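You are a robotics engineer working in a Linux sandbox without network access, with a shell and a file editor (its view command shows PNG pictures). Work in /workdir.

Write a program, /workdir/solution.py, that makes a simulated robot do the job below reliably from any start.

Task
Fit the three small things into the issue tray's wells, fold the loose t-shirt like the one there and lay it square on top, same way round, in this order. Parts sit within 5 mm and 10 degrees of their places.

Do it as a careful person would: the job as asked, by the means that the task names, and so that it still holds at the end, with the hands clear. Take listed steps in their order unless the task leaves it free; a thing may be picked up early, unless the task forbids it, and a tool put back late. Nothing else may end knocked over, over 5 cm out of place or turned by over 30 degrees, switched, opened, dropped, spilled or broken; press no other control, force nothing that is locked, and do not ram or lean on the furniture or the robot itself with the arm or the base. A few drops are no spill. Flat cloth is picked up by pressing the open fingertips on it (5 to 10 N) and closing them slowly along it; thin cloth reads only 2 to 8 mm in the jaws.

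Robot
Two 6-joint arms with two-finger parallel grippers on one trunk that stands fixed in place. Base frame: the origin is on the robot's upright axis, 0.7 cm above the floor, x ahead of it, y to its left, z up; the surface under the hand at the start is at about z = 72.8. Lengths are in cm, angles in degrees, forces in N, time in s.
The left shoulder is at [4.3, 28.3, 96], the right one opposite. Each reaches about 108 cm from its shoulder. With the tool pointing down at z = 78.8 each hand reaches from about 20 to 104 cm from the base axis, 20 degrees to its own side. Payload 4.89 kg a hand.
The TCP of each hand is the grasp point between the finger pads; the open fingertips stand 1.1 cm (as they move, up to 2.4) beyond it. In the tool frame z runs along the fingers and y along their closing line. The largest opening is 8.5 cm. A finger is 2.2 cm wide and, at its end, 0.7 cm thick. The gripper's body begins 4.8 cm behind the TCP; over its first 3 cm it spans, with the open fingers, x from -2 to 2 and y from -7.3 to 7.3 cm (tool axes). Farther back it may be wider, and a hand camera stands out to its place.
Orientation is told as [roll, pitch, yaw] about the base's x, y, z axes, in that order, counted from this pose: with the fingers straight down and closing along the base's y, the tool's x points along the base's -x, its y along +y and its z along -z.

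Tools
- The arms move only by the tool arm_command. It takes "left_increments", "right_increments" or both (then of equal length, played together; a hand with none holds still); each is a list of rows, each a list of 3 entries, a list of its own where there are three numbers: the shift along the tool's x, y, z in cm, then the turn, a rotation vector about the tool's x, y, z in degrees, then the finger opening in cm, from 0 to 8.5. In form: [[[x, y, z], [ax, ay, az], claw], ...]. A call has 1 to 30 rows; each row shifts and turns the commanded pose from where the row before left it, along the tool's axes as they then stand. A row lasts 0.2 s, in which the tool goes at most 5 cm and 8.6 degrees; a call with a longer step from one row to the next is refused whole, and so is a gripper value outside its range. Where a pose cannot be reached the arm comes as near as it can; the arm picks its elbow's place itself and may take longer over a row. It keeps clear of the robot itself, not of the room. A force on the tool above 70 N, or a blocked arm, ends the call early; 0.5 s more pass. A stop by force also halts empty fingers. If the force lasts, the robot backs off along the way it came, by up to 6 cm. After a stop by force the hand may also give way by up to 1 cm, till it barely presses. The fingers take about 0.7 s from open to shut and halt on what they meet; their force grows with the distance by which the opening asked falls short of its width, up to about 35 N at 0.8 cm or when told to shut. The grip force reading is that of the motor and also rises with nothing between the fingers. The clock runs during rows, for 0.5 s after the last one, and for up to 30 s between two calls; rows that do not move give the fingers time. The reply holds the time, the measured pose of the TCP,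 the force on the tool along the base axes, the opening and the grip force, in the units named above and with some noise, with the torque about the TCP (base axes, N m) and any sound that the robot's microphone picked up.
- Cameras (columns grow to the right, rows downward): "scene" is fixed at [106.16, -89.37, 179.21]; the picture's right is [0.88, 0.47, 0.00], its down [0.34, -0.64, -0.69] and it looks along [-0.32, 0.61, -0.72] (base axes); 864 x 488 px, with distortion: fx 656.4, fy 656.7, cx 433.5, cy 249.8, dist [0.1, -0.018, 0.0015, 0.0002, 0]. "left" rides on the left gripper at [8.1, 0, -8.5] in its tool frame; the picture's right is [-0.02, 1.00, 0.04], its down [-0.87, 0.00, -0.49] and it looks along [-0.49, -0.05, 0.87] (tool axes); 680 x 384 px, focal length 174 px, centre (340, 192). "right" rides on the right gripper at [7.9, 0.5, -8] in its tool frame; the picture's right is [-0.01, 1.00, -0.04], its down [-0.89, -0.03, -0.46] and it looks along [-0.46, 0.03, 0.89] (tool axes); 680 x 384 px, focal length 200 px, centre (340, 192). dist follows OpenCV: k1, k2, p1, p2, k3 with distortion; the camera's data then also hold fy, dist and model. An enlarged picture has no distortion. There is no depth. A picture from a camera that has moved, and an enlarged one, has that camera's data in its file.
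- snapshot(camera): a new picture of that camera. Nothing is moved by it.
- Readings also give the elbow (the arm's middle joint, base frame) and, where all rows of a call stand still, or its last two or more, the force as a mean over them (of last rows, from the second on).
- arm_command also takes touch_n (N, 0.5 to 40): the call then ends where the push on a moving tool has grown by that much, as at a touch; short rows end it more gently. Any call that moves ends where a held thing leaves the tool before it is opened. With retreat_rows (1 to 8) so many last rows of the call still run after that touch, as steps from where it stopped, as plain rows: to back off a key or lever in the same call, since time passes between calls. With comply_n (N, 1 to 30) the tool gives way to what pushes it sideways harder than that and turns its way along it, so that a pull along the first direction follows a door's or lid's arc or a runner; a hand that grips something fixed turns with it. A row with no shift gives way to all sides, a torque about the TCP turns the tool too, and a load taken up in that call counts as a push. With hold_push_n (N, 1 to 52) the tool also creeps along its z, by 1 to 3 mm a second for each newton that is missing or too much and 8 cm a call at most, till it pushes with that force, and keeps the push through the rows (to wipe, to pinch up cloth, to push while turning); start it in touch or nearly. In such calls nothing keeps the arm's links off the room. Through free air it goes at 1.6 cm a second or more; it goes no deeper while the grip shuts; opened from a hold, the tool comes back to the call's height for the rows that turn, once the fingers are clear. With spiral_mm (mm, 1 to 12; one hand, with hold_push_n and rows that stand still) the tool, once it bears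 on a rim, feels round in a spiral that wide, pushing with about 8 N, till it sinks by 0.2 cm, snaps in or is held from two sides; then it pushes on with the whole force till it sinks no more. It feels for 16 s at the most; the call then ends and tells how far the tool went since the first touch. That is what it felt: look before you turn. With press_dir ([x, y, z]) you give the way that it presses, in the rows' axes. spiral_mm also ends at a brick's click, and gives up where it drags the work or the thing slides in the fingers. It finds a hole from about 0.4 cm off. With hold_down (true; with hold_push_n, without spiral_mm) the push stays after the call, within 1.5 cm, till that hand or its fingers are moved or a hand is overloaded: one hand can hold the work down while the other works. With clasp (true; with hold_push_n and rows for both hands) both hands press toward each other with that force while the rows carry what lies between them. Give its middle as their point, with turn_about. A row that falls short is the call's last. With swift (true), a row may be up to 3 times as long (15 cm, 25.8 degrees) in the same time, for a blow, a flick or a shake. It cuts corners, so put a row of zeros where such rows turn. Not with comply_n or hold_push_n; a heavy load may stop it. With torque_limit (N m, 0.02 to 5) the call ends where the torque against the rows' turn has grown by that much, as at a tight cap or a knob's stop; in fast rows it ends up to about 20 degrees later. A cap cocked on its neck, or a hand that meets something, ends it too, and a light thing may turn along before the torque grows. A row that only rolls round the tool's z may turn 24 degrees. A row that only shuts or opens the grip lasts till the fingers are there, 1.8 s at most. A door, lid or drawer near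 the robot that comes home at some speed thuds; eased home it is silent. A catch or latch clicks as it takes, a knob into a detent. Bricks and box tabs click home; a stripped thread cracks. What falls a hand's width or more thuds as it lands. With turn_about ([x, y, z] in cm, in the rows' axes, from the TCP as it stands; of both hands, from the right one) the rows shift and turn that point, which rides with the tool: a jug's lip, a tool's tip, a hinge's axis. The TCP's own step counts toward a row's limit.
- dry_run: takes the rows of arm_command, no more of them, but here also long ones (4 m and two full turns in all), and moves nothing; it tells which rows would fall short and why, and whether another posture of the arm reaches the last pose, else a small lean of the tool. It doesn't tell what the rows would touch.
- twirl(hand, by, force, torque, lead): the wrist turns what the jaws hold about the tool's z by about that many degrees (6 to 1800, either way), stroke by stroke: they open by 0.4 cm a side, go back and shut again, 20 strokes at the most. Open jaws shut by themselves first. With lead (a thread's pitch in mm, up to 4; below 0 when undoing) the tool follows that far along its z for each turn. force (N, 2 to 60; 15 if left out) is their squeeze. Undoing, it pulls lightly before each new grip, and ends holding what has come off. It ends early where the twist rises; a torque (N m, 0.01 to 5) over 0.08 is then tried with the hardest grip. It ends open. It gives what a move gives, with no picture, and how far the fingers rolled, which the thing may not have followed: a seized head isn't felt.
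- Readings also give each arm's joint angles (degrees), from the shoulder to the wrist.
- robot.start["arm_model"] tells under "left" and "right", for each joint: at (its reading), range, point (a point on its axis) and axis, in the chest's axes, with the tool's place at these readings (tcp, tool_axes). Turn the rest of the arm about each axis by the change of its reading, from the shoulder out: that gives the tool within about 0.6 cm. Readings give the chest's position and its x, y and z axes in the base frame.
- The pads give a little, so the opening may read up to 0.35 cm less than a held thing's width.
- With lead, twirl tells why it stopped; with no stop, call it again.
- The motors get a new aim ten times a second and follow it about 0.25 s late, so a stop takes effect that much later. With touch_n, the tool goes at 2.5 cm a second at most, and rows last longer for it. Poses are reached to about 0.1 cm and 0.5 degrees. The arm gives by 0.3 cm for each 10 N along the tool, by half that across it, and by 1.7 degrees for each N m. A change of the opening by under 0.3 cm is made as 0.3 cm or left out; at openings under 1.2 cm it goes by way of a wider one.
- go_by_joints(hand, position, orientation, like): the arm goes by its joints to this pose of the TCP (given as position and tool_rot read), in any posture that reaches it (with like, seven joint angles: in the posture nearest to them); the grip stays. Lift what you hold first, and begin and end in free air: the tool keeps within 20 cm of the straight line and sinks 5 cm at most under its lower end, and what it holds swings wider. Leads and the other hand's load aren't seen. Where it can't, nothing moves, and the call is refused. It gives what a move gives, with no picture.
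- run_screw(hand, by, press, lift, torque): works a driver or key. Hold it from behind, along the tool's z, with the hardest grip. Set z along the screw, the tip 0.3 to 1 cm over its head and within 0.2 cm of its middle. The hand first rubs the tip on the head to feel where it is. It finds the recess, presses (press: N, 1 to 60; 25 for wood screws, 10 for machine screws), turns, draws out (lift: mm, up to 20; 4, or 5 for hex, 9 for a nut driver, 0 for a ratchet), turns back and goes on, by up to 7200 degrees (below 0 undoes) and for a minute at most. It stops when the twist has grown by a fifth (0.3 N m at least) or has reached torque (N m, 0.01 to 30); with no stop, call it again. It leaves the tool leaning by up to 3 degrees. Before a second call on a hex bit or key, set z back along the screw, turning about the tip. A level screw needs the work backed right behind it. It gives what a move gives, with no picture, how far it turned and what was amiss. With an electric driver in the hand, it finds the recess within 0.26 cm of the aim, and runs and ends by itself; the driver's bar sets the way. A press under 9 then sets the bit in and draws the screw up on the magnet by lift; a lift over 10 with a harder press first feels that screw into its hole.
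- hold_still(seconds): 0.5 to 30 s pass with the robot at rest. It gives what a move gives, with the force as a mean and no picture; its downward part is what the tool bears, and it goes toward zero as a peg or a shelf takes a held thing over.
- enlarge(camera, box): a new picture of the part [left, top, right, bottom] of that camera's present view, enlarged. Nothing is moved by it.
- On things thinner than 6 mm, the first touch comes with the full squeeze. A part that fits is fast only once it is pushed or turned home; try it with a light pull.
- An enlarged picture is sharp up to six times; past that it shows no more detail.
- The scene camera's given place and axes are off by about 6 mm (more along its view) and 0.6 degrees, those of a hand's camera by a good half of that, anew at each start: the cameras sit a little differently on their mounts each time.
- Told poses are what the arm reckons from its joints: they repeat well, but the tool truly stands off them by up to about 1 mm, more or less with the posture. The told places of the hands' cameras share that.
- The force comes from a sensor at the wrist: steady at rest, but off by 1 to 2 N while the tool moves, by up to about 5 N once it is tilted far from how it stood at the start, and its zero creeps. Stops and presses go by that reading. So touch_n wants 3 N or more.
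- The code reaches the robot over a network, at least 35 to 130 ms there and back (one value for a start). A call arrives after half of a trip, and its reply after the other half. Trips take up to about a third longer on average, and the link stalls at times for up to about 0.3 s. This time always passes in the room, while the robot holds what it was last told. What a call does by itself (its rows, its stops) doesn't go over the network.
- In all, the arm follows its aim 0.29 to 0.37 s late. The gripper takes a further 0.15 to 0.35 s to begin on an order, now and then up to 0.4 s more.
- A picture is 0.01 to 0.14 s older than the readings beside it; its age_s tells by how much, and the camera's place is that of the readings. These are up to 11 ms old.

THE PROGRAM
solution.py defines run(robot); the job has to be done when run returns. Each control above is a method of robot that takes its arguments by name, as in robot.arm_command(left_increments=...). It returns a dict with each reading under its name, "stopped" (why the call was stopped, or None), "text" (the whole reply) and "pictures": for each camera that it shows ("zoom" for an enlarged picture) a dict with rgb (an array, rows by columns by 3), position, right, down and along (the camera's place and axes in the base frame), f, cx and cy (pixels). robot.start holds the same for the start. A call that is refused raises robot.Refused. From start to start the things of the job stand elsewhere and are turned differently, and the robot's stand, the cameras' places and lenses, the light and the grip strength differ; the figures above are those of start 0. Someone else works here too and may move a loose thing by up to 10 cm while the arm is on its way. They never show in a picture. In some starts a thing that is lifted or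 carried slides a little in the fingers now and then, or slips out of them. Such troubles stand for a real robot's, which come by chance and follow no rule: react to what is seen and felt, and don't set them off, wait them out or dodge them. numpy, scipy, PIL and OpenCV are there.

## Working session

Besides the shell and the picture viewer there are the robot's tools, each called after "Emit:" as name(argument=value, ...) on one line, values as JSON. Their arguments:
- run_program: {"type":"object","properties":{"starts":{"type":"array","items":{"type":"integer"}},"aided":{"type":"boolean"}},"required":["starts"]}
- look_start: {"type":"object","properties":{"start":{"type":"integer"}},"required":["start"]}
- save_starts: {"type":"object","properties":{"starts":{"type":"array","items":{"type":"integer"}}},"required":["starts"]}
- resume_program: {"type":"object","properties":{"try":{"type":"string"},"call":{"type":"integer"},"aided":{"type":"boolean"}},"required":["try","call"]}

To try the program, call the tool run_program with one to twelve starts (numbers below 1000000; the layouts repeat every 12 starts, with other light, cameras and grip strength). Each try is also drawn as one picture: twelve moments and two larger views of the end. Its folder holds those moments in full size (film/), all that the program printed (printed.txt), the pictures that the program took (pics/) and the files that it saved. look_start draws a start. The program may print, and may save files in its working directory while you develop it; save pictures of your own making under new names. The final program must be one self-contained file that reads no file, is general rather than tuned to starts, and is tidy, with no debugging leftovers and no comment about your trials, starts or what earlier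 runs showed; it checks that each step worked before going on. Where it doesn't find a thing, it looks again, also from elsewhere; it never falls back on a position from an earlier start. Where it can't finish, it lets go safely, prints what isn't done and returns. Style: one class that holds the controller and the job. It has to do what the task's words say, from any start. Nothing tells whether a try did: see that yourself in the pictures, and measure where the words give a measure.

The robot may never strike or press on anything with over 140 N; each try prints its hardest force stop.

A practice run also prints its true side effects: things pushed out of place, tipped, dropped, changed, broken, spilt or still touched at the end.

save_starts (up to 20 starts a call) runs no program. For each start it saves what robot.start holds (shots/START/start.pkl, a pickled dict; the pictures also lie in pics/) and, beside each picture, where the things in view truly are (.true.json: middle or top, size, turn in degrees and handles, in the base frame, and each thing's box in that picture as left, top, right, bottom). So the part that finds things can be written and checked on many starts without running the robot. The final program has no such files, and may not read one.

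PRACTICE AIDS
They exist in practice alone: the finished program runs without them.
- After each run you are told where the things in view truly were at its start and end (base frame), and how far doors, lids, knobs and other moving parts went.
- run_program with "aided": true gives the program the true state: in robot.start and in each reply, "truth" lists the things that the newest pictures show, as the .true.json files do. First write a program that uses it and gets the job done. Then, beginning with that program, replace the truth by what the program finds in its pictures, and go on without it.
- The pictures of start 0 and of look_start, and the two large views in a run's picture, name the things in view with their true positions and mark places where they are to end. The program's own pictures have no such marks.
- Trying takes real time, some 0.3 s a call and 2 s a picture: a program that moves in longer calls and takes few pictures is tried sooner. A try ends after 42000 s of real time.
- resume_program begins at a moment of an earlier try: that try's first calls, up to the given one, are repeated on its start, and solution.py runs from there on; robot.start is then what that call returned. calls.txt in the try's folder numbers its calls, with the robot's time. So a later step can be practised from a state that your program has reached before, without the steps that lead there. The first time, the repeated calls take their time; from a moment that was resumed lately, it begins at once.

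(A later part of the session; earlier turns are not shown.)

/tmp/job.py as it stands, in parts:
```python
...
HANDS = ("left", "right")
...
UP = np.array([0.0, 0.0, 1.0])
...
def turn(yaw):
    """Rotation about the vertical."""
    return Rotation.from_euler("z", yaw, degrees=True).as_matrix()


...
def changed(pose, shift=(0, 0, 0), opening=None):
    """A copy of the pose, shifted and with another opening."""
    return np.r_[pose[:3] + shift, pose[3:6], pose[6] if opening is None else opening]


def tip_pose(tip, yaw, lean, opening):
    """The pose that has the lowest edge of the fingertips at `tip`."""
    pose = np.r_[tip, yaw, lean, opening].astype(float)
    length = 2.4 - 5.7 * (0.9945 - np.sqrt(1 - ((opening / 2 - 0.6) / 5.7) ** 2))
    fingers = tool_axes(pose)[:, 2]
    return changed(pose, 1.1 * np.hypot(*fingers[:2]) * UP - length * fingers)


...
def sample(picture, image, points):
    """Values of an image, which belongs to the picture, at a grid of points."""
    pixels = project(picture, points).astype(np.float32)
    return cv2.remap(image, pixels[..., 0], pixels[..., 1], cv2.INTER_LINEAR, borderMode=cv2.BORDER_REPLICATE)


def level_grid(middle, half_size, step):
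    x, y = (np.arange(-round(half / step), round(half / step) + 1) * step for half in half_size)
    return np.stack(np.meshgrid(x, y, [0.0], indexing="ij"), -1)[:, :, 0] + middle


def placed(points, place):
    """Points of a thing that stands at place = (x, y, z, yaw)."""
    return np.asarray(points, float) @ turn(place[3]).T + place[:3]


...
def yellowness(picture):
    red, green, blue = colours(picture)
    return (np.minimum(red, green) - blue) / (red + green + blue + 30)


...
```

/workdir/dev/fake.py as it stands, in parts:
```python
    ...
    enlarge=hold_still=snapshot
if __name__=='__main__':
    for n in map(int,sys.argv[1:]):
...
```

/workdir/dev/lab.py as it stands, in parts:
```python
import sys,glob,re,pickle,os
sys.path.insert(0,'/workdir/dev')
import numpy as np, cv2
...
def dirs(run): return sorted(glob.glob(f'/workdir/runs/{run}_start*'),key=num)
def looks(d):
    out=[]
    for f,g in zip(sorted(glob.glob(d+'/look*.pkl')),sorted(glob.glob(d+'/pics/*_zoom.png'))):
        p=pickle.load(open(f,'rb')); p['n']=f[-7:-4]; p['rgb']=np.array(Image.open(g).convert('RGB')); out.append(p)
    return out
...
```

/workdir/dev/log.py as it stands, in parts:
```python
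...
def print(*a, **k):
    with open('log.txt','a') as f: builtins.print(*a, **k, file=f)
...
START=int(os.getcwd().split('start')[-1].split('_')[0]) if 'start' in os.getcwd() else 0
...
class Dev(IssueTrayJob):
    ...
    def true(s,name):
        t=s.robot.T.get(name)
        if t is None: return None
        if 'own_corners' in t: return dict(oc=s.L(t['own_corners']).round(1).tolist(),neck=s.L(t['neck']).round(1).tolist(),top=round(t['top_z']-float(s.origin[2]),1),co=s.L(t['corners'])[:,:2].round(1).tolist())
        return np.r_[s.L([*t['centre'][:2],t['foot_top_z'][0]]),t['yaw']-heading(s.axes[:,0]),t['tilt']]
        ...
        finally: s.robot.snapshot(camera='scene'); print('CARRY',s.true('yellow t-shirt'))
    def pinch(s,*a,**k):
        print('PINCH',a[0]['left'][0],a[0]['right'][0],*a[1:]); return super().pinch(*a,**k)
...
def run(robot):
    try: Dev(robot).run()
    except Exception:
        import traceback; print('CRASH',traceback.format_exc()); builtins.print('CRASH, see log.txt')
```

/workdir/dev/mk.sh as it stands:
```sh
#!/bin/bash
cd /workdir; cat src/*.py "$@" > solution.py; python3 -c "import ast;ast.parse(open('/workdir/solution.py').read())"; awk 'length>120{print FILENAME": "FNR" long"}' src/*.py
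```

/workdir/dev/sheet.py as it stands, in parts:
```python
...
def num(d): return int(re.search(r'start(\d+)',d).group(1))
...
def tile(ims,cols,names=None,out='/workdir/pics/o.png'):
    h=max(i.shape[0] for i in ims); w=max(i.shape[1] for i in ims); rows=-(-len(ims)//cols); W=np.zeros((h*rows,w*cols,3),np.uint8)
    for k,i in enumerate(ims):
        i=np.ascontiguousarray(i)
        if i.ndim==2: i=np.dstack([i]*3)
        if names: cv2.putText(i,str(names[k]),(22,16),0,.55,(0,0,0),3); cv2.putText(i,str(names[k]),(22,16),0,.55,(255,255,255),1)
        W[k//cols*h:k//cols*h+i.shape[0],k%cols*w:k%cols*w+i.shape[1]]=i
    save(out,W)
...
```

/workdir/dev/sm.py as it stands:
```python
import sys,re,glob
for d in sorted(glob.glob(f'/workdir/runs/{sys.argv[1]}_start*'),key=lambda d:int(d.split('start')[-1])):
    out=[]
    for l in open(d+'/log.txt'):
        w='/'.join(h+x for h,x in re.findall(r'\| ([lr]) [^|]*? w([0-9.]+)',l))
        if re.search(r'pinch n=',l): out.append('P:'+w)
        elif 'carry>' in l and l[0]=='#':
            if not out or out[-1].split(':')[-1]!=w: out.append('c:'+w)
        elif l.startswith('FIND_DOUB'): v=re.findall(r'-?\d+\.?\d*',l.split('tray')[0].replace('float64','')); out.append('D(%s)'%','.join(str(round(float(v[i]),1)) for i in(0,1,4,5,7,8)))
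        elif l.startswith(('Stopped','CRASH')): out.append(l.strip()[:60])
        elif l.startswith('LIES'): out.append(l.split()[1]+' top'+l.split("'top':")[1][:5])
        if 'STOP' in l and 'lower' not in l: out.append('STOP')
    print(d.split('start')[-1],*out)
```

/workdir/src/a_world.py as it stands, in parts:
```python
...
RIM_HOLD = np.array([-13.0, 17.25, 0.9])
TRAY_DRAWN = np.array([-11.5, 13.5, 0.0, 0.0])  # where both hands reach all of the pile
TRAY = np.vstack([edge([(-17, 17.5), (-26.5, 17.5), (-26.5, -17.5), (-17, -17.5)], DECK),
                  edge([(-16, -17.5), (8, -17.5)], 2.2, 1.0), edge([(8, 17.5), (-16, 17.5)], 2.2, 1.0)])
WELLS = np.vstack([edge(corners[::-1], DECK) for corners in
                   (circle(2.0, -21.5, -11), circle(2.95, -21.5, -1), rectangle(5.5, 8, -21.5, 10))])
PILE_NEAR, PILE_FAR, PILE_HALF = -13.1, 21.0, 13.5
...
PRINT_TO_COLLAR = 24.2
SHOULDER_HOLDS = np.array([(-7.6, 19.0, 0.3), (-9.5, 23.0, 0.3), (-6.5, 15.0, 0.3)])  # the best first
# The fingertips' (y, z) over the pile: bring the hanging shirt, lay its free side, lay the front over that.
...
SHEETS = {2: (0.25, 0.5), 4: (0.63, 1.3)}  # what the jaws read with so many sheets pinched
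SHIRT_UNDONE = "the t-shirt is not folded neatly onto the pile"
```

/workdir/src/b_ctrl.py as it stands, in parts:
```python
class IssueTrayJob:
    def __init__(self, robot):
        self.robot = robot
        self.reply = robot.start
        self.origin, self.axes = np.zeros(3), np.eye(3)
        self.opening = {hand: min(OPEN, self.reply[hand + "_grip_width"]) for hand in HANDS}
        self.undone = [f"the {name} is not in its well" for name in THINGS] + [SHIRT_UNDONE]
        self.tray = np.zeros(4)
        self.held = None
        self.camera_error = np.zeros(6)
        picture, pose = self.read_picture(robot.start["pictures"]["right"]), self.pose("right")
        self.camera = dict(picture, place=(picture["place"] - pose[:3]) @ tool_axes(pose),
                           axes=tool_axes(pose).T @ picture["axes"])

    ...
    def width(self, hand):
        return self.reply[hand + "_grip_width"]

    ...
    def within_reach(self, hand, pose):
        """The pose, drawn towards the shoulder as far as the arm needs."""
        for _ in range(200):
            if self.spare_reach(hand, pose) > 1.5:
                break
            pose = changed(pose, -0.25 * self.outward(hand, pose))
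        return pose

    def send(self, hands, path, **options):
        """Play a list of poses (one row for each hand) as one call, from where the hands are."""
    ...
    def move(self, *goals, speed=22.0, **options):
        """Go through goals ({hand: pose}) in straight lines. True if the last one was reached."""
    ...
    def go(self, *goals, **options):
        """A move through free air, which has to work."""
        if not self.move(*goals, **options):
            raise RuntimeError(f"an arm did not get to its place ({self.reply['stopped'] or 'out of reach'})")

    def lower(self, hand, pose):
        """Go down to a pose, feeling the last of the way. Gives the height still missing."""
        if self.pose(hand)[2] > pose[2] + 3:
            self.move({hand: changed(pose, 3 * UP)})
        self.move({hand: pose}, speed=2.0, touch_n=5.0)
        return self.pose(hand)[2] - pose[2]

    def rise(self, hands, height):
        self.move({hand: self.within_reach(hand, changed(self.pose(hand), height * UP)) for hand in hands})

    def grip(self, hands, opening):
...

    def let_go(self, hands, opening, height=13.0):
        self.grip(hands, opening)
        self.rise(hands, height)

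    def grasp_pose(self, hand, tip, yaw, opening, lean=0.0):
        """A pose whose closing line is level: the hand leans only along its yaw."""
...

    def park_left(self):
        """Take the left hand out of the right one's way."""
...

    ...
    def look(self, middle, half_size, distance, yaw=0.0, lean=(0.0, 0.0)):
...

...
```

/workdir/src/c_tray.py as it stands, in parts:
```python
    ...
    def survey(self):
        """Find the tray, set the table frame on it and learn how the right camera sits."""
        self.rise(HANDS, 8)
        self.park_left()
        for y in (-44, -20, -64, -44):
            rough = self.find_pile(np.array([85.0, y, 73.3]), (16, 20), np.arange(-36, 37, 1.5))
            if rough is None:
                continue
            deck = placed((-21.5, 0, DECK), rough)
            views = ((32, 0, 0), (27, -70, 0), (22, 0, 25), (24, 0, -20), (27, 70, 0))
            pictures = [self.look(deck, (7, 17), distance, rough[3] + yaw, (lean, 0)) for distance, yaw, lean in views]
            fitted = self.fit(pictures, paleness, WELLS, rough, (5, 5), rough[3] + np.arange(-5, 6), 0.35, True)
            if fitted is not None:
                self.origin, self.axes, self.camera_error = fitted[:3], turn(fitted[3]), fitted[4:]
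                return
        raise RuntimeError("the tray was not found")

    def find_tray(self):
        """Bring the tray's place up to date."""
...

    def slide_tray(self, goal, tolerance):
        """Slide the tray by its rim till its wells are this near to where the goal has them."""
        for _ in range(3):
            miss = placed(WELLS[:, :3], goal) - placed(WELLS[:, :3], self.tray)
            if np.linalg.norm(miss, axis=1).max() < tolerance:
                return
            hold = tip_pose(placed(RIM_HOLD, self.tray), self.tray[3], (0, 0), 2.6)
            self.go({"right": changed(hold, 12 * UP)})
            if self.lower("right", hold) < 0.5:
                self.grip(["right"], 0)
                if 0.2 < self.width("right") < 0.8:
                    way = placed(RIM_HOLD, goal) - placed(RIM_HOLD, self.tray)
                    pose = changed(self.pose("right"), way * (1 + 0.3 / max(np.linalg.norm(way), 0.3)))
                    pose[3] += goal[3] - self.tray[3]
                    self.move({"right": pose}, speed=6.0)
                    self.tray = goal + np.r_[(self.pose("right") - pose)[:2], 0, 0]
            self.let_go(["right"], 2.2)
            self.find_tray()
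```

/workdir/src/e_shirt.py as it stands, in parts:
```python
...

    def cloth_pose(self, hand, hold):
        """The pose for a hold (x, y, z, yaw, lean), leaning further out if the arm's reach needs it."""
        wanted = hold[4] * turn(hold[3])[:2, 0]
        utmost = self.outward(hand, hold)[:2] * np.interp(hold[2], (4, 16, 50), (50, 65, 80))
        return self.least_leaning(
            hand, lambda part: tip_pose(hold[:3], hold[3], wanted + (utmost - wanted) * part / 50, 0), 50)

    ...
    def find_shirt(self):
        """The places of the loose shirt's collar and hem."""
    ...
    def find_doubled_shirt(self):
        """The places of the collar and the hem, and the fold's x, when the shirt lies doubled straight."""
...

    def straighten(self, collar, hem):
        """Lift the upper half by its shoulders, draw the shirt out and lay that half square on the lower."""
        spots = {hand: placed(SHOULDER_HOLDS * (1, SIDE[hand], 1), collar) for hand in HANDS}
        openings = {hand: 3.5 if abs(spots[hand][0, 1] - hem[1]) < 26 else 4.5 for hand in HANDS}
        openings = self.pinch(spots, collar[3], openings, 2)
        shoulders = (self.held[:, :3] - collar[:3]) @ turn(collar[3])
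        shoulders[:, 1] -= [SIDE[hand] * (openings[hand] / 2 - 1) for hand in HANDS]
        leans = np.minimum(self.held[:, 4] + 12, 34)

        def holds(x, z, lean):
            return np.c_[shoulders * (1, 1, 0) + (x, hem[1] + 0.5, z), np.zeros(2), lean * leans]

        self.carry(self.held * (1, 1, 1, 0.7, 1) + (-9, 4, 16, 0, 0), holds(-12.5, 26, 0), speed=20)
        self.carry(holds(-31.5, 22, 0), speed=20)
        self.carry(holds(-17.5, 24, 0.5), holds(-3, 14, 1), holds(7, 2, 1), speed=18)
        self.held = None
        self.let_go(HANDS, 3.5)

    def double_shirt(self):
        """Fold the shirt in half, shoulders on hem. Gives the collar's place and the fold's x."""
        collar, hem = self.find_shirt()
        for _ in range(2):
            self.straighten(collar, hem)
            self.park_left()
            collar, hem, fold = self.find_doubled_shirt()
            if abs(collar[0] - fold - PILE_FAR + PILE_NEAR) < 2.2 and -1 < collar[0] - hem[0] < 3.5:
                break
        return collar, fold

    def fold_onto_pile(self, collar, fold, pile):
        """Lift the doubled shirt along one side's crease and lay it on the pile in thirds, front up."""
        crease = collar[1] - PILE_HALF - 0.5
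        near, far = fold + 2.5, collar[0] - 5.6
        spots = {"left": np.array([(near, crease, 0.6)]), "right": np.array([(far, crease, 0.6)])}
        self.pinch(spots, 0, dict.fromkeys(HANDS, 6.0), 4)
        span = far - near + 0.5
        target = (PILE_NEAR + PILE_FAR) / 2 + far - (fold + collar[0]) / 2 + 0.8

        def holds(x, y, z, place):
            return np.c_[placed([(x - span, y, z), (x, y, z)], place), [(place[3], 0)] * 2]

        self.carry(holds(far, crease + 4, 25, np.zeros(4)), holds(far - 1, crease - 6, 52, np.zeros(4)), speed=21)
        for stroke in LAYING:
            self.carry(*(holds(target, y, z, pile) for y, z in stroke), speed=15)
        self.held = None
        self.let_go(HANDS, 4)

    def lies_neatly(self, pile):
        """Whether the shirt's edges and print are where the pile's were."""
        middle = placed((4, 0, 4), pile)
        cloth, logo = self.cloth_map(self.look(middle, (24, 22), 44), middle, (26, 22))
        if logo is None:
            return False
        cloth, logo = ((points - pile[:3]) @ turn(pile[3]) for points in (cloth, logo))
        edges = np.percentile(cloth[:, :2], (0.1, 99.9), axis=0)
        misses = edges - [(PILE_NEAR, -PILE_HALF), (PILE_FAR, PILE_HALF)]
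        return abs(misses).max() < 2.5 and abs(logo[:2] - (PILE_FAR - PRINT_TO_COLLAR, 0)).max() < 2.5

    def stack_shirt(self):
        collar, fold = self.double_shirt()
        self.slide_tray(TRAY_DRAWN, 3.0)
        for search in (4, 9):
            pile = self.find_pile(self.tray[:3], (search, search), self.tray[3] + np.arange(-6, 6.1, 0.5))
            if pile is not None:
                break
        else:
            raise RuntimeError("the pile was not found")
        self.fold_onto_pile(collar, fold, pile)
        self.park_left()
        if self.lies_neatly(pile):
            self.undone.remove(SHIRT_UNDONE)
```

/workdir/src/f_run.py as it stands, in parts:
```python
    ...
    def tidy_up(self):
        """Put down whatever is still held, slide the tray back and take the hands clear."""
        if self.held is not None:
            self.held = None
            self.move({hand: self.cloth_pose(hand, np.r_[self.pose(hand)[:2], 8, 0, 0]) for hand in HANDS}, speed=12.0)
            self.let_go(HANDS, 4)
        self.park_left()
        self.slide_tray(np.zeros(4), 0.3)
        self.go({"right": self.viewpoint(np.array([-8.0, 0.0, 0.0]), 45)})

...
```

View /workdir/pics/o.png

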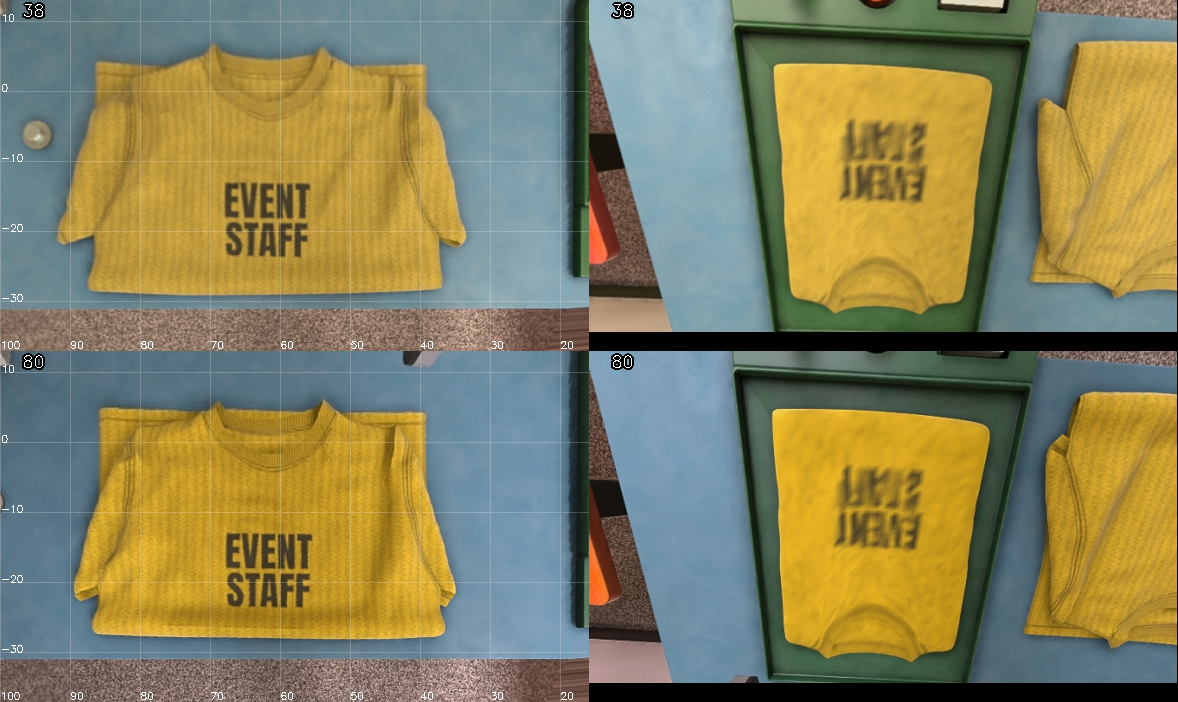

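```bash
cd /workdir; for d in runs/015_start*; do echo ${d##*start} $(grep -h -E "^SURVEY" $d/log.txt | sed 's/.*true//') '|' $(grep -h -E "FIND_TRAY" $d/log.txt | sed -e 's/FIND_TRAY None tray//' | head -2 | tr -s ' '); done
```

```text
12 [ 0.13 -0.18 -0.03 -90.96 0. ] | [-11.12 13.77 -0. 1.58] true [-11.12 13.58 -0.03 -88.96 0. ] [-0.06 0.02 -0. -0.14] true [ -0.07 -0.1 -0.03 -90.96 0. ]
16 [ -0.04 0.21 -0.05 -89.33 0. ] | [-11.31 13.47 -0. 0.26] true [-11.34 13.68 -0.05 -89.33 0. ] [-0.42 -0.43 -0. -0.99] true [ -0.63 -0.31 -0.05 -90.33 0. ]
38 [ 0.06 0.12 0.19 -89.96 0. ] | [-11.17 13.63 -0. 0.64] true [-11.22 13.72 0.19 -88.96 0. ] [-0.4 -0.42 -0. -0.92] true [ -0.39 -0.26 0.19 -90.96 0. ]
39 [ 0.09 -0.05 -0.07 -90.09 0. ] | [-11.11 13.75 -0. 0.98] true [-11.18 13.71 -0.07 -89.09 0. ] [-0.26 -0.31 -0. -0.52] true [ -0.2 -0.27 -0.07 -91.09 0. ]
43 [ 0.02 0.21 -0.08 -89.65 0. ] | [-11.15 13.54 0. 0.91] true [-11.29 13.77 -0.08 -88.65 0. ] [-0.45 -0.57 -0. -0.84] true [ -0.45 -0.32 -0.08 -90.65 0. ]
45 [ -0.03 0.14 -0. -90.25 0. ] | [-11.34 13.62 -0. 0.34] true [-11.5 13.69 -0. -89.25 0. ] [-0.31 -0.23 -0. -0.83] true [ -0.41 -0.1 -0. -90.25 0. ]
49 [ 0.03 0.01 -0.02 -89.98 0. ] | [-11.11 13.54 -0. 1.1 ] true [-11.16 13.63 -0.02 -88.98 0. ] [ 0.25 -0.05 -0. -0.1 ] true [ 0.03 0.01 -0.02 -89.98 0. ]
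58 [ 0.05 0.16 0.13 -90.27 0. ] | [-11.14 13.63 -0. 0.9 ] true [-11.25 13.65 0.13 -89.27 0. ] [-0.41 -0.35 -0. -0.96] true [ -0.42 -0.27 0.13 -90.27 0. ]
77 [ 0.07 0.03 0.16 -90.38 0. ] | [-11.05 13.57 -0. 1.11] true [-11.19 13.6 0.16 -89.38 0. ] [-0.14 -0.18 -0. -0.62] true [ -0.2 -0.21 0.16 -90.38 0. ]
78 [ 0.08 0.07 0.03 -89.56 0. ] | [-11.12 13.58 -0. 0.69] true [-11.15 13.53 0.03 -89.56 0. ] [-0.22 -0.17 -0. -0.72] true [ -0.21 -0.14 0.03 -90.56 0. ]
80 [ 0.12 0.07 0.09 -90. 0. ] | [-11.18 13.55 -0. 0.46] true [-11.21 13.59 0.09 -89. 0. ] [-0.32 -0.27 -0. -0.72] true [ -0.45 -0.2 0.09 -91. 0. ]
83 [ 0.09 0. 0.04 -90.49 0. ] | [-11.34 13.6 -0. 0.53] true [-11.23 13.61 0.04 -89.49 0. ] [-0.08 -0.09 -0. -0.44] true [ -0.01 0.01 0.04 -90.49 0. ]
```

```bash
cd /workdir; cat > dev/hm.py <<'EOF'
import sys; sys.path.insert(0,'/workdir/dev')
from lab import *
def heights(ps,mid,half=(21,18),step=0.2):
    zs=np.arange(0.5,11,0.2); G=level_grid(np.r_[mid[:2],0],half,step)[::-1,::-1]; S=[]
    g=[p['rgb'][...,:2].astype(np.float32).sum(2) for p in ps]
    for z in zs:
        I=[sample(p,i,G+z*UP) for p,i in zip(ps,g)]
        I=[cv2.GaussianBlur(i,(0,0),.6)-cv2.GaussianBlur(i,(0,0),2.5) for i in I]; I=[i/np.sqrt(cv2.GaussianBlur(i*i,(0,0),3)+.5) for i in I]
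        S.append(cv2.GaussianBlur(sum(I[a]*I[b] for a in range(len(I)) for b in range(a)),(0,0),3.5))
    H=ndimage.median_filter(zs[np.argmax(S,0)],5)
    Y=np.min([sample(p,yellowness(p),G+H[...,None]*UP) for p in ps],0); m=Y>0.6*np.percentile(Y,80)
    return G,H,m
def show(H,m,k=1.5):
    im=cv2.applyColorMap(np.clip((H-2)/7*255,0,255).astype(np.uint8),cv2.COLORMAP_TURBO)[...,::-1]*m[...,None]
    im=cv2.resize(im.astype(np.uint8),None,fx=k,fy=k,interpolation=cv2.INTER_NEAREST)
    for r in range(30,H.shape[0]-15,30):
        for c in range(30,H.shape[1]-15,30): cv2.putText(im,'%.1f'%H[r,c],(int(c*k)-12,int(r*k)+4),0,.4,(0,0,0))
    return im
if __name__=='__main__':
    ims=[];nm=[]
    for d in dirs(sys.argv[1]):
        if sys.argv[2:] and str(num(d)) not in sys.argv[2:]: continue
        L=[p for p in looks(d) if 'lies' in p['who'][:2] or 'stereo' in p['who']]
        for k in range(0,len(L)-1,2):
            G,H,m=heights(L[k:k+2],L[k]['middle']); ims.append(show(H,m)); nm.append(num(d))
    tile(ims,4,nm)
EOF
python3 dev/hm.py 015 12 16 38 43 45 58 80 78
```

```text
(no output)
```

View /workdir/pics/o.png

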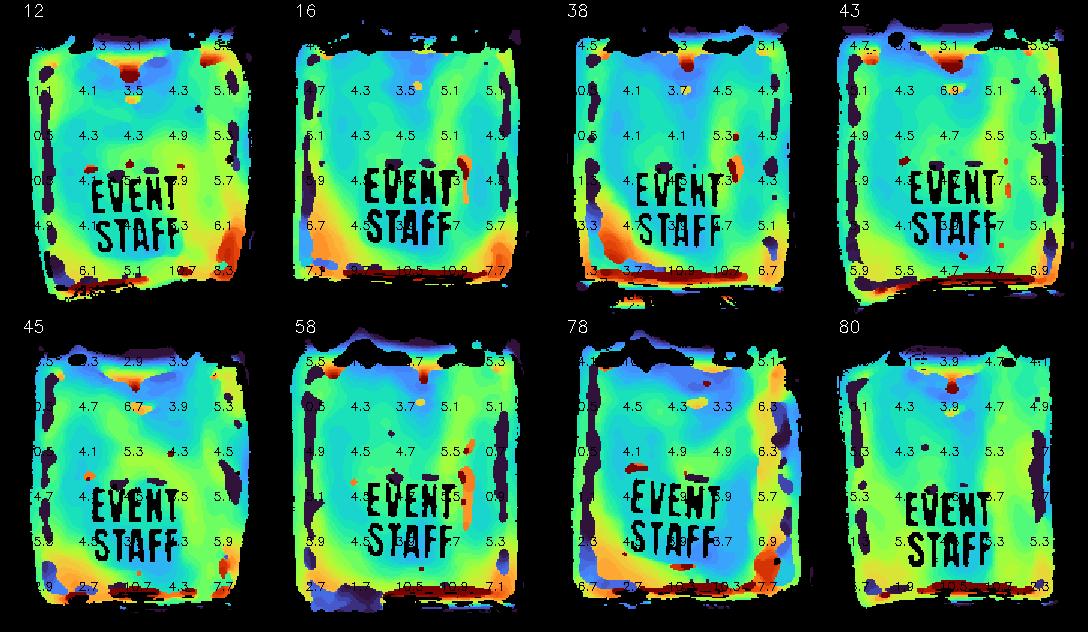

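```bash
cd /workdir; cat dev/ed.py; python3 - <<'EOF'
import re
def between(f,a,b,new):
    s=open(f).read(); i=s.index(a); j=s.index(b,i) if b else len(s); open(f,'w').write(s[:i]+new+s[j:])
def sub(f,a,b):
    s=open(f).read(); assert s.count(a)==1,(a,s.count(a)); open(f,'w').write(s.replace(a,b))
E='src/e_shirt.py'
between(E,'    def pinch(','    def cloth_pose','''    def rub(self, hands, openings, parts, push):
        """Press the fingertips on the cloth and take them through these parts of their openings."""
        self.send(hands, [[changed(self.pose(hand), opening=openings[hand] * part) for hand in hands]
                          for part in parts], hold_push_n=push)

    def pinch(self, spots, yaw, openings, sheets):
        """Pinch up so many sheets with each hand, at the first of its spots where that works.

        Leaves a hold (x, y, z, yaw, lean) for each hand in self.held and gives the openings used.
        """
        push, fewest, most = SHEETS[sheets]
        along = turn(yaw)[:, 0]
        hands, holds, spoilt = HANDS, {}, dict.fromkeys(HANDS, 0)
        for _ in range(5):
            poses = {}
            for hand in hands:
                tip = spots[hand][spoilt[hand] % len(spots[hand])]
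                lean = self.grasp_pose(hand, tip, yaw, openings[hand])[4:6] @ along[:2]
                tip = tip + 1.1 * np.clip(lean / 12, -1, 1) * along  # a leaning fingertip bears on its edge
                poses[hand] = self.grasp_pose(hand, tip + 0.5 * UP, yaw, openings[hand])
                holds[hand] = np.r_[tip, yaw, poses[hand][4:6] @ along[:2]]
            self.go({hand: self.within_reach(hand, changed(poses[hand], 6 * UP)) for hand in hands})
            self.go(poses)
            self.rub(hands, openings, np.r_[1, 1, 1, np.linspace(1, 0, sheets + 3)], push)
            hands = [hand for hand in HANDS if not fewest <= self.width(hand) <= most]
            if not hands:
                self.held = np.array([holds[hand] for hand in HANDS])
                return openings
            too_many = [hand for hand in hands if self.width(hand) > most]
            self.rub(hands, openings, (0.25, 0.5, 0.75, 1), 4.0)
            self.rise(hands, 4)
            push += 0 if too_many else 1
            for hand in hands:
                spoilt[hand] += hand in too_many
                openings = {**openings, hand: openings[hand] + (-0.5 if hand in too_many else 0.3)}
        self.let_go(HANDS, 3.0)
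        raise RuntimeError("the t-shirt could not be pinched up")

''')
sub(E,'''        openings = {hand: 3.5 if''','''        openings = {hand: 3.1 if''')
between(E,'    def double_shirt(','    def fold_onto_pile','''    def double_shirt(self):
        """Fold the shirt in half, shoulders on hem. Gives the collar's place and the fold's x."""
        collar, hem = self.find_shirt()
        for shoulder_holds, leeway in ((SHOULDER_HOLDS, 2.4), (SHOULDER_HOLDS[::-1], 4.0)):
            self.straighten(collar, hem, shoulder_holds)
            self.park_left()
            collar, hem, fold = self.find_doubled_shirt()
            if abs(collar[0] - fold - PILE_FAR + PILE_NEAR) < leeway and hem[0] - collar[0] < leeway - 1:
                return collar, fold
        raise RuntimeError("the t-shirt does not lie doubled to the pile's length")

''')
sub(E,'def straighten(self, collar, hem):','def straighten(self, collar, hem, shoulder_holds):')
sub(E,'placed(SHOULDER_HOLDS * (1','placed(shoulder_holds * (1')
sub(E,'crease = collar[1] - PILE_HALF - 0.5','crease = collar[1] - PILE_HALF + 0.2')
sub(E,'''        span = far - near + 0.5
''','''        near, far = self.held[:, 0]
        span = far - near + 0.5
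''')
sub(E,'''    def lies_neatly(''','''    def pat_corners(self, pile):
        """Press down the two corners where the cloth is folded twice."""
        for y in (-10.5, 10.5):
            pose = tip_pose(placed((PILE_NEAR + 3, y, 3.0), pile), pile[3], (0, 0), 1.5)
            self.go({"right": changed(pose, 9 * UP)}, {"right": changed(pose, 3 * UP)})
            self.move({"right": pose}, speed=2.5, touch_n=PAT)
            self.rise(["right"], 8)

    def lies_neatly(''')
sub(E,'''        self.park_left()
        if self.lies_neatly(pile):''','''        self.park_left()
        self.pat_corners(pile)
        if self.lies_neatly(pile):''')
sub(E,'self.slide_tray(TRAY_DRAWN, 3.0)','self.draw_tray()')
W='src/a_world.py'
between(W,'SHOULDER_HOLDS =','SHIRT_UNDONE','''SHOULDER_HOLDS = np.array([(-6.9, 19.0, 0.3), (-5.0, 15.0, 0.3)])
# The fingertips' (y, z) over the pile: bring the hanging shirt, lay its free side, lay the front over that.
LAYING = ([(10, 54.3), (-8.5, 53.3), (-8.5, 53.3), (-8.5, 53.3)], [(-2.4, 44.3), (14.7, 26.3)],
          [(2.7, 18.7), (-5.8, 10.7), (-10.1, 5.3)])
# For so many sheets: the push that gathers them, and the least and the most that the jaws read on them.
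SHEETS = {2: (4.0, 0.14, 0.52), 4: (7.0, 0.63, 1.3)}
PAT = 12.0
''')
sub(W,'''TRAY = np.vstack''','''TRAY_LAG = np.array([0.43, 0.03, 0.0, 0.65])  # by how much it stays behind the hand on the way back
TRAY = np.vstack''')
between('src/c_tray.py','    def slide_tray',None,'''    def tray_miss(self, goal):
        """How far the wells are from where they would be with the tray at the goal."""
        return np.linalg.norm(placed(WELLS[:, :3], goal) - placed(WELLS[:, :3], self.tray), axis=1).max()

    def slide_tray(self, *route):
        """Slide the tray by its rim through these places, and see where it has come to."""
        def hold(place, opening=0):
            return tip_pose(placed(RIM_HOLD, place), place[3], (0, 0), opening)

        self.go({"right": changed(hold(self.tray, 2.6), 12 * UP)})
        if self.lower("right", hold(self.tray, 2.6)) < 0.5:
            self.grip(["right"], 0)
            if 0.2 < self.width("right") < 0.6:
                poses = [hold(place) - hold(self.tray) + self.pose("right") for place in route]
                self.move(*({"right": pose} for pose in poses), speed=6.0)
                self.tray = route[-1] + np.r_[(self.pose("right") - poses[-1])[:2], 0, 0]
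        self.let_go(["right"], 2.2)
        self.find_tray()

    def draw_tray(self):
        """Draw the tray to where both hands reach all of the pile."""
        self.tray_home = self.tray
        for _ in range(3):
            self.slide_tray(TRAY_DRAWN)
            if self.tray_miss(TRAY_DRAWN) < 3:
                return
        raise RuntimeError("the tray could not be drawn nearer")

    def return_tray(self):
        """Slide the tray back to where it stood. It turns only while it slides, so each try takes a run."""
        aim = self.tray_home + TRAY_LAG
        for tolerance in (0.25, 0.25, 0.3, 0.4):
            if self.tray_miss(self.tray_home) < tolerance:
                return
            self.slide_tray(aim + (TRAY_DRAWN - aim) / 2, aim)
            if self.tray_miss(self.tray_home) < 1.5:
                aim = aim + 0.8 * (self.tray_home - self.tray)
        if self.tray_miss(self.tray_home) > 3:
            self.undone.append("the tray is not back in its place")

''')
sub(W,"  # where both hands reach all of the pile","")
sub('src/b_ctrl.py','''        self.tray = np.zeros(4)
''','''        self.tray, self.tray_home = np.zeros(4), None
''')
sub('src/f_run.py','''        self.slide_tray(np.zeros(4), 0.3)
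''','''        if self.tray_home is not None:
            self.return_tray()
''')
EOF
cat > dev/c5.py <<'EOF'
PAT=[8.0,16.0,25.0][START%3]
def stereo(s,pile):
    for l in(10,-10): s.look(placed((4,0,4),pile),(20,17),40,0,(0,l))
    print('STEREO',s.true('yellow t-shirt'))
def pat(s,pile):
    stereo(s,pile); IssueTrayJob.pat_corners(s,pile); stereo(s,pile)
Dev.pat_corners=pat
EOF
dev/mk.sh dev/log.py dev/c5.py; python3 dev/fake2.py 38 "[(.65,.4),(3,3),(.1,.4),(3,3),(.35,.4),(.65,.65)]"; sed -i "s/re.search(r'pinch n=',l)/re.search(r'pinch(>rub)? n=(8|10)',l)/" dev/sm.py
```

```text
def sub(f,*pairs):
    p='/workdir/'+f; s=open(p).read()
    for a,b in zip(pairs[::2],pairs[1::2]):
        assert s.count(a)==1,(f,s.count(a),a); s=s.replace(a,b)
    open(p,'w').write(s)
def between(f,a,b,new):
    p='/workdir/'+f; s=open(p).read(); i=s.index(a); j=s.index(b,i) if b else len(s); open(p,'w').write(s[:i]+new+s[j:])
FIND_TRAY None tray [4.75 8.69 0.   5.54] true [  0.05   0.02   0.19 -90.22   0.  ]
#116 [7s t=162.4] tidy_up>go n=3 | r [-8.7, 0.4, 36.0, -0.0, -0.0, -0.0] F[0.0, 0.0, 0.0] w8.5
Not done: the torch is not in its well; the log book is not in its well; the earpiece case is not in its well; the t-shirt is not folded neatly onto the pile; the tray is not back in its place
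38 t 162.4
```

Emit:
run_program(starts=[84,85,86,87,88,89,90,91,92,93,94,95], aided=true)

```text
start 84: the program ran to its end; ended at 272 s after 162 calls; force stops 0; side effects: none; picture: runs/017_start84/film.png
truly, at the start (base frame, cm): log book middle [69.2, 30.0, 73.7], turned -82.0 degrees; earpiece case middle [94.9, -23.9, 74.0], turned -130.0 degrees; torch middle [85.1, -25.2, 77.5], turned -109.0 degrees; yellow t-shirt middle [86.3, 11.0, 73.3], its own corners (two of the hem, then the upper outer ends) [[110.0, 36.6, 73.0], [105.1, -12.9, 73.0], [70.3, -24.4, 73.1], [103.9, 39.1, 73.1]], the middle of its top edge [98.7, 1.0, 73.4], 61% lying open; issue tray middle [85.1, -47.3, 73.9], turned -96.0 degrees
truly, at the end (base frame, cm): log book middle [64.6, -35.2, 74.3], turned -96.0 degrees; earpiece case middle [63.3, -46.3, 74.6], turned -94.0 degrees; torch middle [62.3, -56.2, 78.1], turned -108.0 degrees; yellow t-shirt middle [88.3, -47.9, 76.6], its own corners (two of the hem, then the upper outer ends) [[104.0, -49.9, 75.3], [104.2, -50.9, 75.7], [93.8, -41.1, 77.4], [90.5, -53.7, 75.3]], the middle of its top edge [105.1, -49.4, 76.5], 25% lying open; issue tray middle [84.9, -47.4, 73.9], turned -96.0 degrees; folded yellow t-shirt middle [89.5, -47.7, 74.2]

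start 85: the program ran to its end; ended at 251 s after 154 calls; force stops 0; side effects: none; picture: runs/017_start85/film.png
truly, at the start (base frame, cm): log book middle [65.4, 26.2, 75.1], turned -97.0 degrees; earpiece case middle [93.4, -15.5, 75.4], turned -85.0 degrees; torch middle [80.3, -20.1, 78.8], turned -106.0 degrees; yellow t-shirt middle [84.3, 16.3, 74.7], its own corners (two of the hem, then the upper outer ends) [[106.5, 43.3, 74.4], [104.5, -6.4, 74.4], [70.4, -19.9, 74.5], [100.2, 45.5, 74.5]], the middle of its top edge [97.3, 7.1, 74.8], 61% lying open
truly, at the end (base frame, cm): log book middle [65.3, -31.1, 75.7], turned -92.0 degrees; earpiece case middle [64.9, -42.2, 76.0], turned -95.0 degrees; torch middle [64.5, -52.1, 79.4], turned -109.0 degrees; yellow t-shirt middle [85.2, -40.5, 77.9], its own corners (two of the hem, then the upper outer ends) [[80.9, -47.5, 76.6], [82.3, -40.1, 77.7], [94.9, -36.8, 77.2], [94.5, -47.1, 76.7]], the middle of its top edge [106.2, -46.1, 76.7], 28% lying open; issue tray middle [86.4, -42.1, 75.3], turned -92.0 degrees; folded yellow t-shirt middle [91.0, -42.3, 75.5]

start 86: the program ran to its end; ended at 243 s after 153 calls; force stops 0; side effects: none; picture: runs/017_start86/film.png
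truly, at the start (base frame, cm): log book middle [66.8, 20.0, 74.4], turned -89.0 degrees; earpiece case middle [89.8, -24.7, 74.7], turned -105.0 degrees; torch middle [82.9, -30.4, 78.1], turned -94.0 degrees; yellow t-shirt middle [85.5, 6.5, 73.9], its own corners (two of the hem, then the upper outer ends) [[110.6, 30.8, 73.7], [103.0, -18.4, 73.7], [67.6, -27.9, 73.8], [104.6, 33.6, 73.8]], the middle of its top edge [97.4, -4.2, 74.1], 61% lying open; issue tray middle [81.1, -51.7, 74.6], turned -99.0 degrees
truly, at the end (base frame, cm): log book middle [61.4, -38.3, 75.0], turned -98.0 degrees; earpiece case middle [59.7, -49.2, 75.3], turned -98.0 degrees; torch middle [58.1, -59.2, 78.7], turned -95.0 degrees; yellow t-shirt middle [84.3, -52.0, 77.1], its own corners (two of the hem, then the upper outer ends) [[99.6, -56.4, 76.0], [100.2, -57.4, 76.0], [89.8, -45.8, 77.2], [88.2, -59.2, 76.0]], the middle of its top edge [101.0, -54.8, 76.9], 26% lying open; issue tray middle [81.1, -51.6, 74.6], turned -99.0 degrees; folded yellow t-shirt middle [85.7, -52.2, 74.8]

start 87: the program ran to its end; ended at 239 s after 144 calls; force stops 0; side effects: none; picture: runs/017_start87/film.png
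truly, at the start (base frame, cm): log book middle [70.0, 30.8, 74.4], turned -92.0 degrees; earpiece case middle [93.0, -20.7, 74.7], turned -58.0 degrees; torch middle [85.4, -22.4, 78.1], turned -106.0 degrees; yellow t-shirt middle [86.6, 10.9, 73.9], its own corners (two of the hem, then the upper outer ends) [[109.6, 37.3, 73.7], [106.1, -12.4, 73.7], [71.6, -24.8, 73.8], [103.4, 39.6, 73.8]], the middle of its top edge [99.3, 1.3, 74.1], 61% lying open; issue tray middle [87.0, -47.3, 74.6], turned -94.0 degrees; folded yellow t-shirt middle [91.6, -47.6, 74.8]; new speaker middle [80.2, 53.3, 74.1], turned -141.0 degrees
truly, at the end (base frame, cm): log book middle [66.1, -35.7, 75.0], turned -95.0 degrees; earpiece case middle [65.1, -46.8, 75.3], turned -98.0 degrees; torch middle [64.4, -56.7, 78.7], turned -107.0 degrees; yellow t-shirt middle [90.1, -47.5, 77.1], its own corners (two of the hem, then the upper outer ends) [[106.9, -48.1, 76.0], [105.4, -51.7, 76.0], [94.3, -40.7, 77.6], [92.5, -52.5, 75.9]], the middle of its top edge [106.5, -48.7, 77.1], 25% lying open; issue tray middle [86.7, -47.5, 74.6], turned -95.0 degrees; folded yellow t-shirt middle [91.3, -47.8, 74.8]; new speaker middle [80.2, 53.3, 74.1], turned -141.0 degrees

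start 88: the program ran to its end; ended at 244 s after 153 calls; force stops 0; side effects: none; picture: runs/017_start88/film.png
truly, at the start (base frame, cm): log book middle [65.4, 29.3, 73.5], turned -78.0 degrees; earpiece case middle [95.2, -19.6, 73.8], turned -79.0 degrees; torch middle [86.1, -20.9, 77.3], turned -125.0 degrees; yellow t-shirt middle [85.5, 14.5, 73.1], its own corners (two of the hem, then the upper outer ends) [[107.2, 41.9, 72.8], [106.1, -7.8, 72.8], [72.2, -21.9, 72.9], [100.9, 43.9, 72.9]], the middle of its top edge [98.6, 5.5, 73.2], 61% lying open; issue tray middle [88.7, -43.6, 73.7], turned -91.0 degrees; folded yellow t-shirt middle [93.3, -43.7, 74.0]
truly, at the end (base frame, cm): log book middle [67.4, -33.0, 74.1], turned -92.0 degrees; earpiece case middle [67.1, -44.0, 74.4], turned -92.0 degrees; torch middle [66.8, -54.0, 77.9], turned -124.0 degrees; yellow t-shirt middle [92.3, -43.7, 76.1], its own corners (two of the hem, then the upper outer ends) [[110.0, -41.1, 75.1], [106.7, -47.3, 75.1], [96.5, -36.8, 75.9], [95.9, -50.8, 75.1]], the middle of its top edge [108.5, -44.0, 75.9], 25% lying open; issue tray middle [88.7, -43.6, 73.7], turned -91.0 degrees; folded yellow t-shirt middle [93.3, -43.6, 74.0]

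start 89: the program ran to its end; ended at 249 s after 164 calls; force stops 0; side effects: none; picture: runs/017_start89/film.png
truly, at the start (base frame, cm): log book middle [65.9, 7.2, 74.6], turned -101.0 degrees; earpiece case middle [82.2, -30.7, 74.9], turned -97.0 degrees; torch middle [89.7, -25.3, 78.3], turned -100.0 degrees; yellow t-shirt middle [85.1, 3.6, 74.2], its own corners (two of the hem, then the upper outer ends) [[110.1, 28.0, 73.9], [102.6, -21.2, 73.9], [67.2, -30.8, 74.0], [104.1, 30.8, 74.0]], the middle of its top edge [97.0, -7.1, 74.3], 61% lying open; issue tray middle [80.8, -54.5, 74.8], turned -99.0 degrees
truly, at the end (base frame, cm): log book middle [60.9, -41.3, 75.2], turned -99.0 degrees; earpiece case middle [59.2, -52.2, 75.5], turned -99.0 degrees; torch middle [57.6, -62.1, 78.9], turned -92.0 degrees; yellow t-shirt middle [84.4, -55.1, 77.3], its own corners (two of the hem, then the upper outer ends) [[99.9, -57.7, 76.2], [99.3, -59.5, 76.2], [89.5, -49.2, 77.7], [88.9, -60.0, 76.2]], the middle of its top edge [101.2, -58.1, 78.0], 27% lying open; issue tray middle [80.6, -54.6, 74.8], turned -99.0 degrees; folded yellow t-shirt middle [85.2, -55.3, 75.0]

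start 90: the program ran to its end; ended at 266 s after 162 calls; force stops 0; side effects: none; picture: runs/017_start90/film.png
truly, at the start (base frame, cm): log book middle [66.4, 18.5, 73.7], turned -77.0 degrees; earpiece case middle [87.8, -23.5, 74.0], turned -66.0 degrees; torch middle [93.2, -14.6, 77.4], turned -78.0 degrees; yellow t-shirt middle [85.9, 11.2, 73.2], its own corners (two of the hem, then the upper outer ends) [[108.6, 37.7, 72.9], [105.7, -11.9, 72.9], [71.3, -24.8, 73.0], [102.4, 40.0, 73.0]], the middle of its top edge [98.7, 1.6, 73.4], 61% lying open; issue tray middle [87.0, -47.1, 73.9], turned -93.0 degrees; folded yellow t-shirt middle [91.6, -47.4, 74.1]
truly, at the end (base frame, cm): log book middle [66.1, -35.6, 74.3], turned -93.0 degrees; earpiece case middle [65.3, -46.7, 74.6], turned -92.0 degrees; torch middle [64.9, -56.7, 78.0], turned -79.0 degrees; yellow t-shirt middle [90.3, -46.8, 76.2], its own corners (two of the hem, then the upper outer ends) [[108.6, -45.7, 75.2], [106.5, -50.5, 75.2], [92.2, -39.4, 76.3], [93.0, -53.2, 75.1]], the middle of its top edge [106.0, -47.7, 76.2], 25% lying open; issue tray middle [87.0, -47.0, 73.9], turned -93.0 degrees; folded yellow t-shirt middle [91.6, -47.2, 74.1]

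start 91: the program ran to its end; ended at 252 s after 158 calls; force stops 0; side effects: none; picture: runs/017_start91/film.png
truly, at the start (base frame, cm): log book middle [69.7, 28.1, 75.2], turned -89.0 degrees; earpiece case middle [92.0, -15.0, 75.5], turned -90.0 degrees; torch middle [85.8, -22.8, 79.0], turned -71.0 degrees; yellow t-shirt middle [85.8, 12.7, 74.8], its own corners (two of the hem, then the upper outer ends) [[108.4, 39.4, 74.5], [105.6, -10.3, 74.5], [71.3, -23.2, 74.6], [102.2, 41.6, 74.6]], the middle of its top edge [98.6, 3.3, 74.9], 61% lying open; issue tray middle [87.0, -45.5, 75.4], turned -93.0 degrees; folded yellow t-shirt middle [91.6, -45.8, 75.7]
truly, at the end (base frame, cm): log book middle [66.0, -34.4, 75.8], turned -93.0 degrees; earpiece case middle [65.6, -45.5, 76.1], turned -91.0 degrees; torch middle [65.1, -55.4, 79.6], turned -70.0 degrees; yellow t-shirt middle [91.2, -46.0, 78.0], its own corners (two of the hem, then the upper outer ends) [[107.7, -47.8, 76.8], [106.7, -51.1, 76.8], [95.0, -40.0, 78.7], [96.9, -51.4, 76.8]], the middle of its top edge [107.5, -47.3, 78.2], 26% lying open; issue tray middle [87.0, -45.5, 75.4], turned -93.0 degrees; folded yellow t-shirt middle [91.6, -45.8, 75.6]

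start 92: the program ran to its end; ended at 223 s after 145 calls; force stops 0; side effects: steward base was pushed out of place; staff pile was pushed out of place; picture: runs/017_start92/film.png
truly, at the start (base frame, cm): log book middle [66.2, 16.4, 74.5], turned -117.0 degrees; earpiece case middle [83.2, -26.8, 74.8], turned -80.0 degrees; torch middle [91.2, -20.8, 78.2], turned -84.0 degrees; yellow t-shirt middle [84.6, 6.1, 74.0], its own corners (two of the hem, then the upper outer ends) [[108.9, 31.3, 73.7], [102.9, -18.1, 73.7], [67.9, -28.8, 73.9], [102.8, 33.9, 73.9]], the middle of its top edge [96.8, -4.1, 74.2], 61% lying open; issue tray middle [82.2, -52.1, 74.7], turned -97.0 degrees; folded yellow t-shirt middle [86.8, -52.6, 74.9]
truly, at the end (base frame, cm): log book middle [52.4, -38.4, 75.1], turned -98.0 degrees; earpiece case middle [50.9, -49.2, 75.4], turned -97.0 degrees; torch middle [49.7, -59.2, 78.8], turned -85.0 degrees; yellow t-shirt middle [77.2, 10.5, 74.3], its own corners (two of the hem, then the upper outer ends) [[97.9, 31.6, 73.7], [90.4, -16.5, 73.7], [75.2, -7.0, 74.1], [82.8, 30.8, 74.1]], the middle of its top edge [93.7, 8.8, 74.3], 50% lying open; folded yellow t-shirt middle [77.1, -51.5, 74.9]; issue tray middle [72.4, -50.9, 74.7], turned -97.0 degrees

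start 93: the program ran to its end; ended at 234 s after 149 calls; force stops 0; side effects: none; picture: runs/017_start93/film.png
truly, at the start (base frame, cm): log book middle [69.5, 24.8, 74.1], turned -126.0 degrees; earpiece case middle [94.9, -26.3, 74.4], turned -85.0 degrees; torch middle [85.6, -25.4, 77.8], turned -62.0 degrees; yellow t-shirt middle [87.0, 9.9, 73.6], its own corners (two of the hem, then the upper outer ends) [[111.1, 35.2, 73.3], [105.4, -14.3, 73.3], [70.4, -25.2, 73.4], [105.0, 37.7, 73.4]], the middle of its top edge [99.2, -0.3, 73.8], 61% lying open; issue tray middle [84.8, -48.4, 74.3], turned -97.0 degrees; folded yellow t-shirt middle [89.4, -48.9, 74.5]; new speaker middle [88.8, 48.5, 73.8], turned -50.0 degrees
truly, at the end (base frame, cm): log book middle [64.4, -35.9, 74.7], turned -97.0 degrees; earpiece case middle [63.1, -46.7, 75.0], turned -98.0 degrees; torch middle [61.9, -56.8, 78.4], turned -63.0 degrees; yellow t-shirt middle [89.2, -49.4, 76.6], its own corners (two of the hem, then the upper outer ends) [[107.5, -50.0, 75.3], [104.9, -56.4, 75.6], [91.8, -42.5, 76.4], [93.3, -55.7, 75.6]], the middle of its top edge [104.7, -53.4, 76.1], 26% lying open; issue tray middle [84.5, -48.4, 74.3], turned -97.0 degrees; folded yellow t-shirt middle [89.1, -49.0, 74.5]

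start 94: the program ran to its end; ended at 240 s after 144 calls; force stops 0; side effects: none; picture: runs/017_start94/film.png
truly, at the start (base frame, cm): log book middle [67.1, 31.0, 73.8], turned -67.0 degrees; earpiece case middle [91.8, -23.4, 74.1], turned -97.0 degrees; torch middle [92.1, -15.6, 77.5], turned -111.0 degrees; yellow t-shirt middle [85.5, 12.1, 73.3], its own corners (two of the hem, then the upper outer ends) [[108.2, 38.7, 73.0], [105.2, -11.0, 73.0], [70.8, -23.7, 73.2], [102.0, 40.9, 73.2]], the middle of its top edge [98.3, 2.6, 73.5], 61% lying open; issue tray middle [86.4, -46.1, 74.0], turned -94.0 degrees; new speaker middle [88.3, 48.6, 73.5], turned -53.0 degrees
truly, at the end (base frame, cm): log book middle [65.2, -34.7, 74.4], turned -94.0 degrees; earpiece case middle [64.5, -45.5, 74.7], turned -90.0 degrees; torch middle [64.0, -55.5, 78.1], turned -111.0 degrees; yellow t-shirt middle [89.1, -46.2, 76.3], its own corners (two of the hem, then the upper outer ends) [[106.4, -46.1, 75.4], [104.0, -50.3, 75.4], [92.9, -39.3, 76.5], [91.3, -52.0, 75.3]], the middle of its top edge [105.0, -46.5, 77.1], 26% lying open; issue tray middle [86.1, -45.9, 74.0], turned -94.0 degrees; folded yellow t-shirt middle [90.7, -46.2, 74.2]

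start 95: the program ran to its end; ended at 208 s after 124 calls; force stops 0; side effects: none; picture: runs/017_start95/film.png
truly, at the start (base frame, cm): log book middle [63.8, 29.1, 74.6], turned -67.0 degrees; earpiece case middle [91.1, -9.7, 74.9], turned -97.0 degrees; torch middle [83.7, -13.4, 78.4], turned -67.0 degrees; yellow t-shirt middle [83.7, 21.4, 74.2], its own corners (two of the hem, then the upper outer ends) [[103.5, 50.1, 73.9], [105.7, 0.4, 73.9], [72.8, -15.9, 74.0], [97.1, 51.7, 74.0]], the middle of its top edge [97.4, 13.2, 74.3], 61% lying open; issue tray middle [90.7, -36.5, 74.8], turned -88.0 degrees; folded yellow t-shirt middle [95.3, -36.3, 75.1]
truly, at the end (base frame, cm): log book middle [68.8, -27.4, 75.2], turned -89.0 degrees; earpiece case middle [69.2, -38.3, 75.5], turned -88.0 degrees; torch middle [69.6, -48.3, 79.0], turned -67.0 degrees; yellow t-shirt middle [76.0, 23.7, 74.4], its own corners (two of the hem, then the upper outer ends) [[95.2, 46.9, 73.9], [93.4, -1.9, 73.9], [75.7, 6.9, 74.2], [70.1, 43.4, 76.5]], the middle of its top edge [92.2, 25.0, 74.3], 49% lying open; issue tray middle [90.8, -36.6, 74.8], turned -88.0 degrees; folded yellow t-shirt middle [95.4, -36.4, 75.1]
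```

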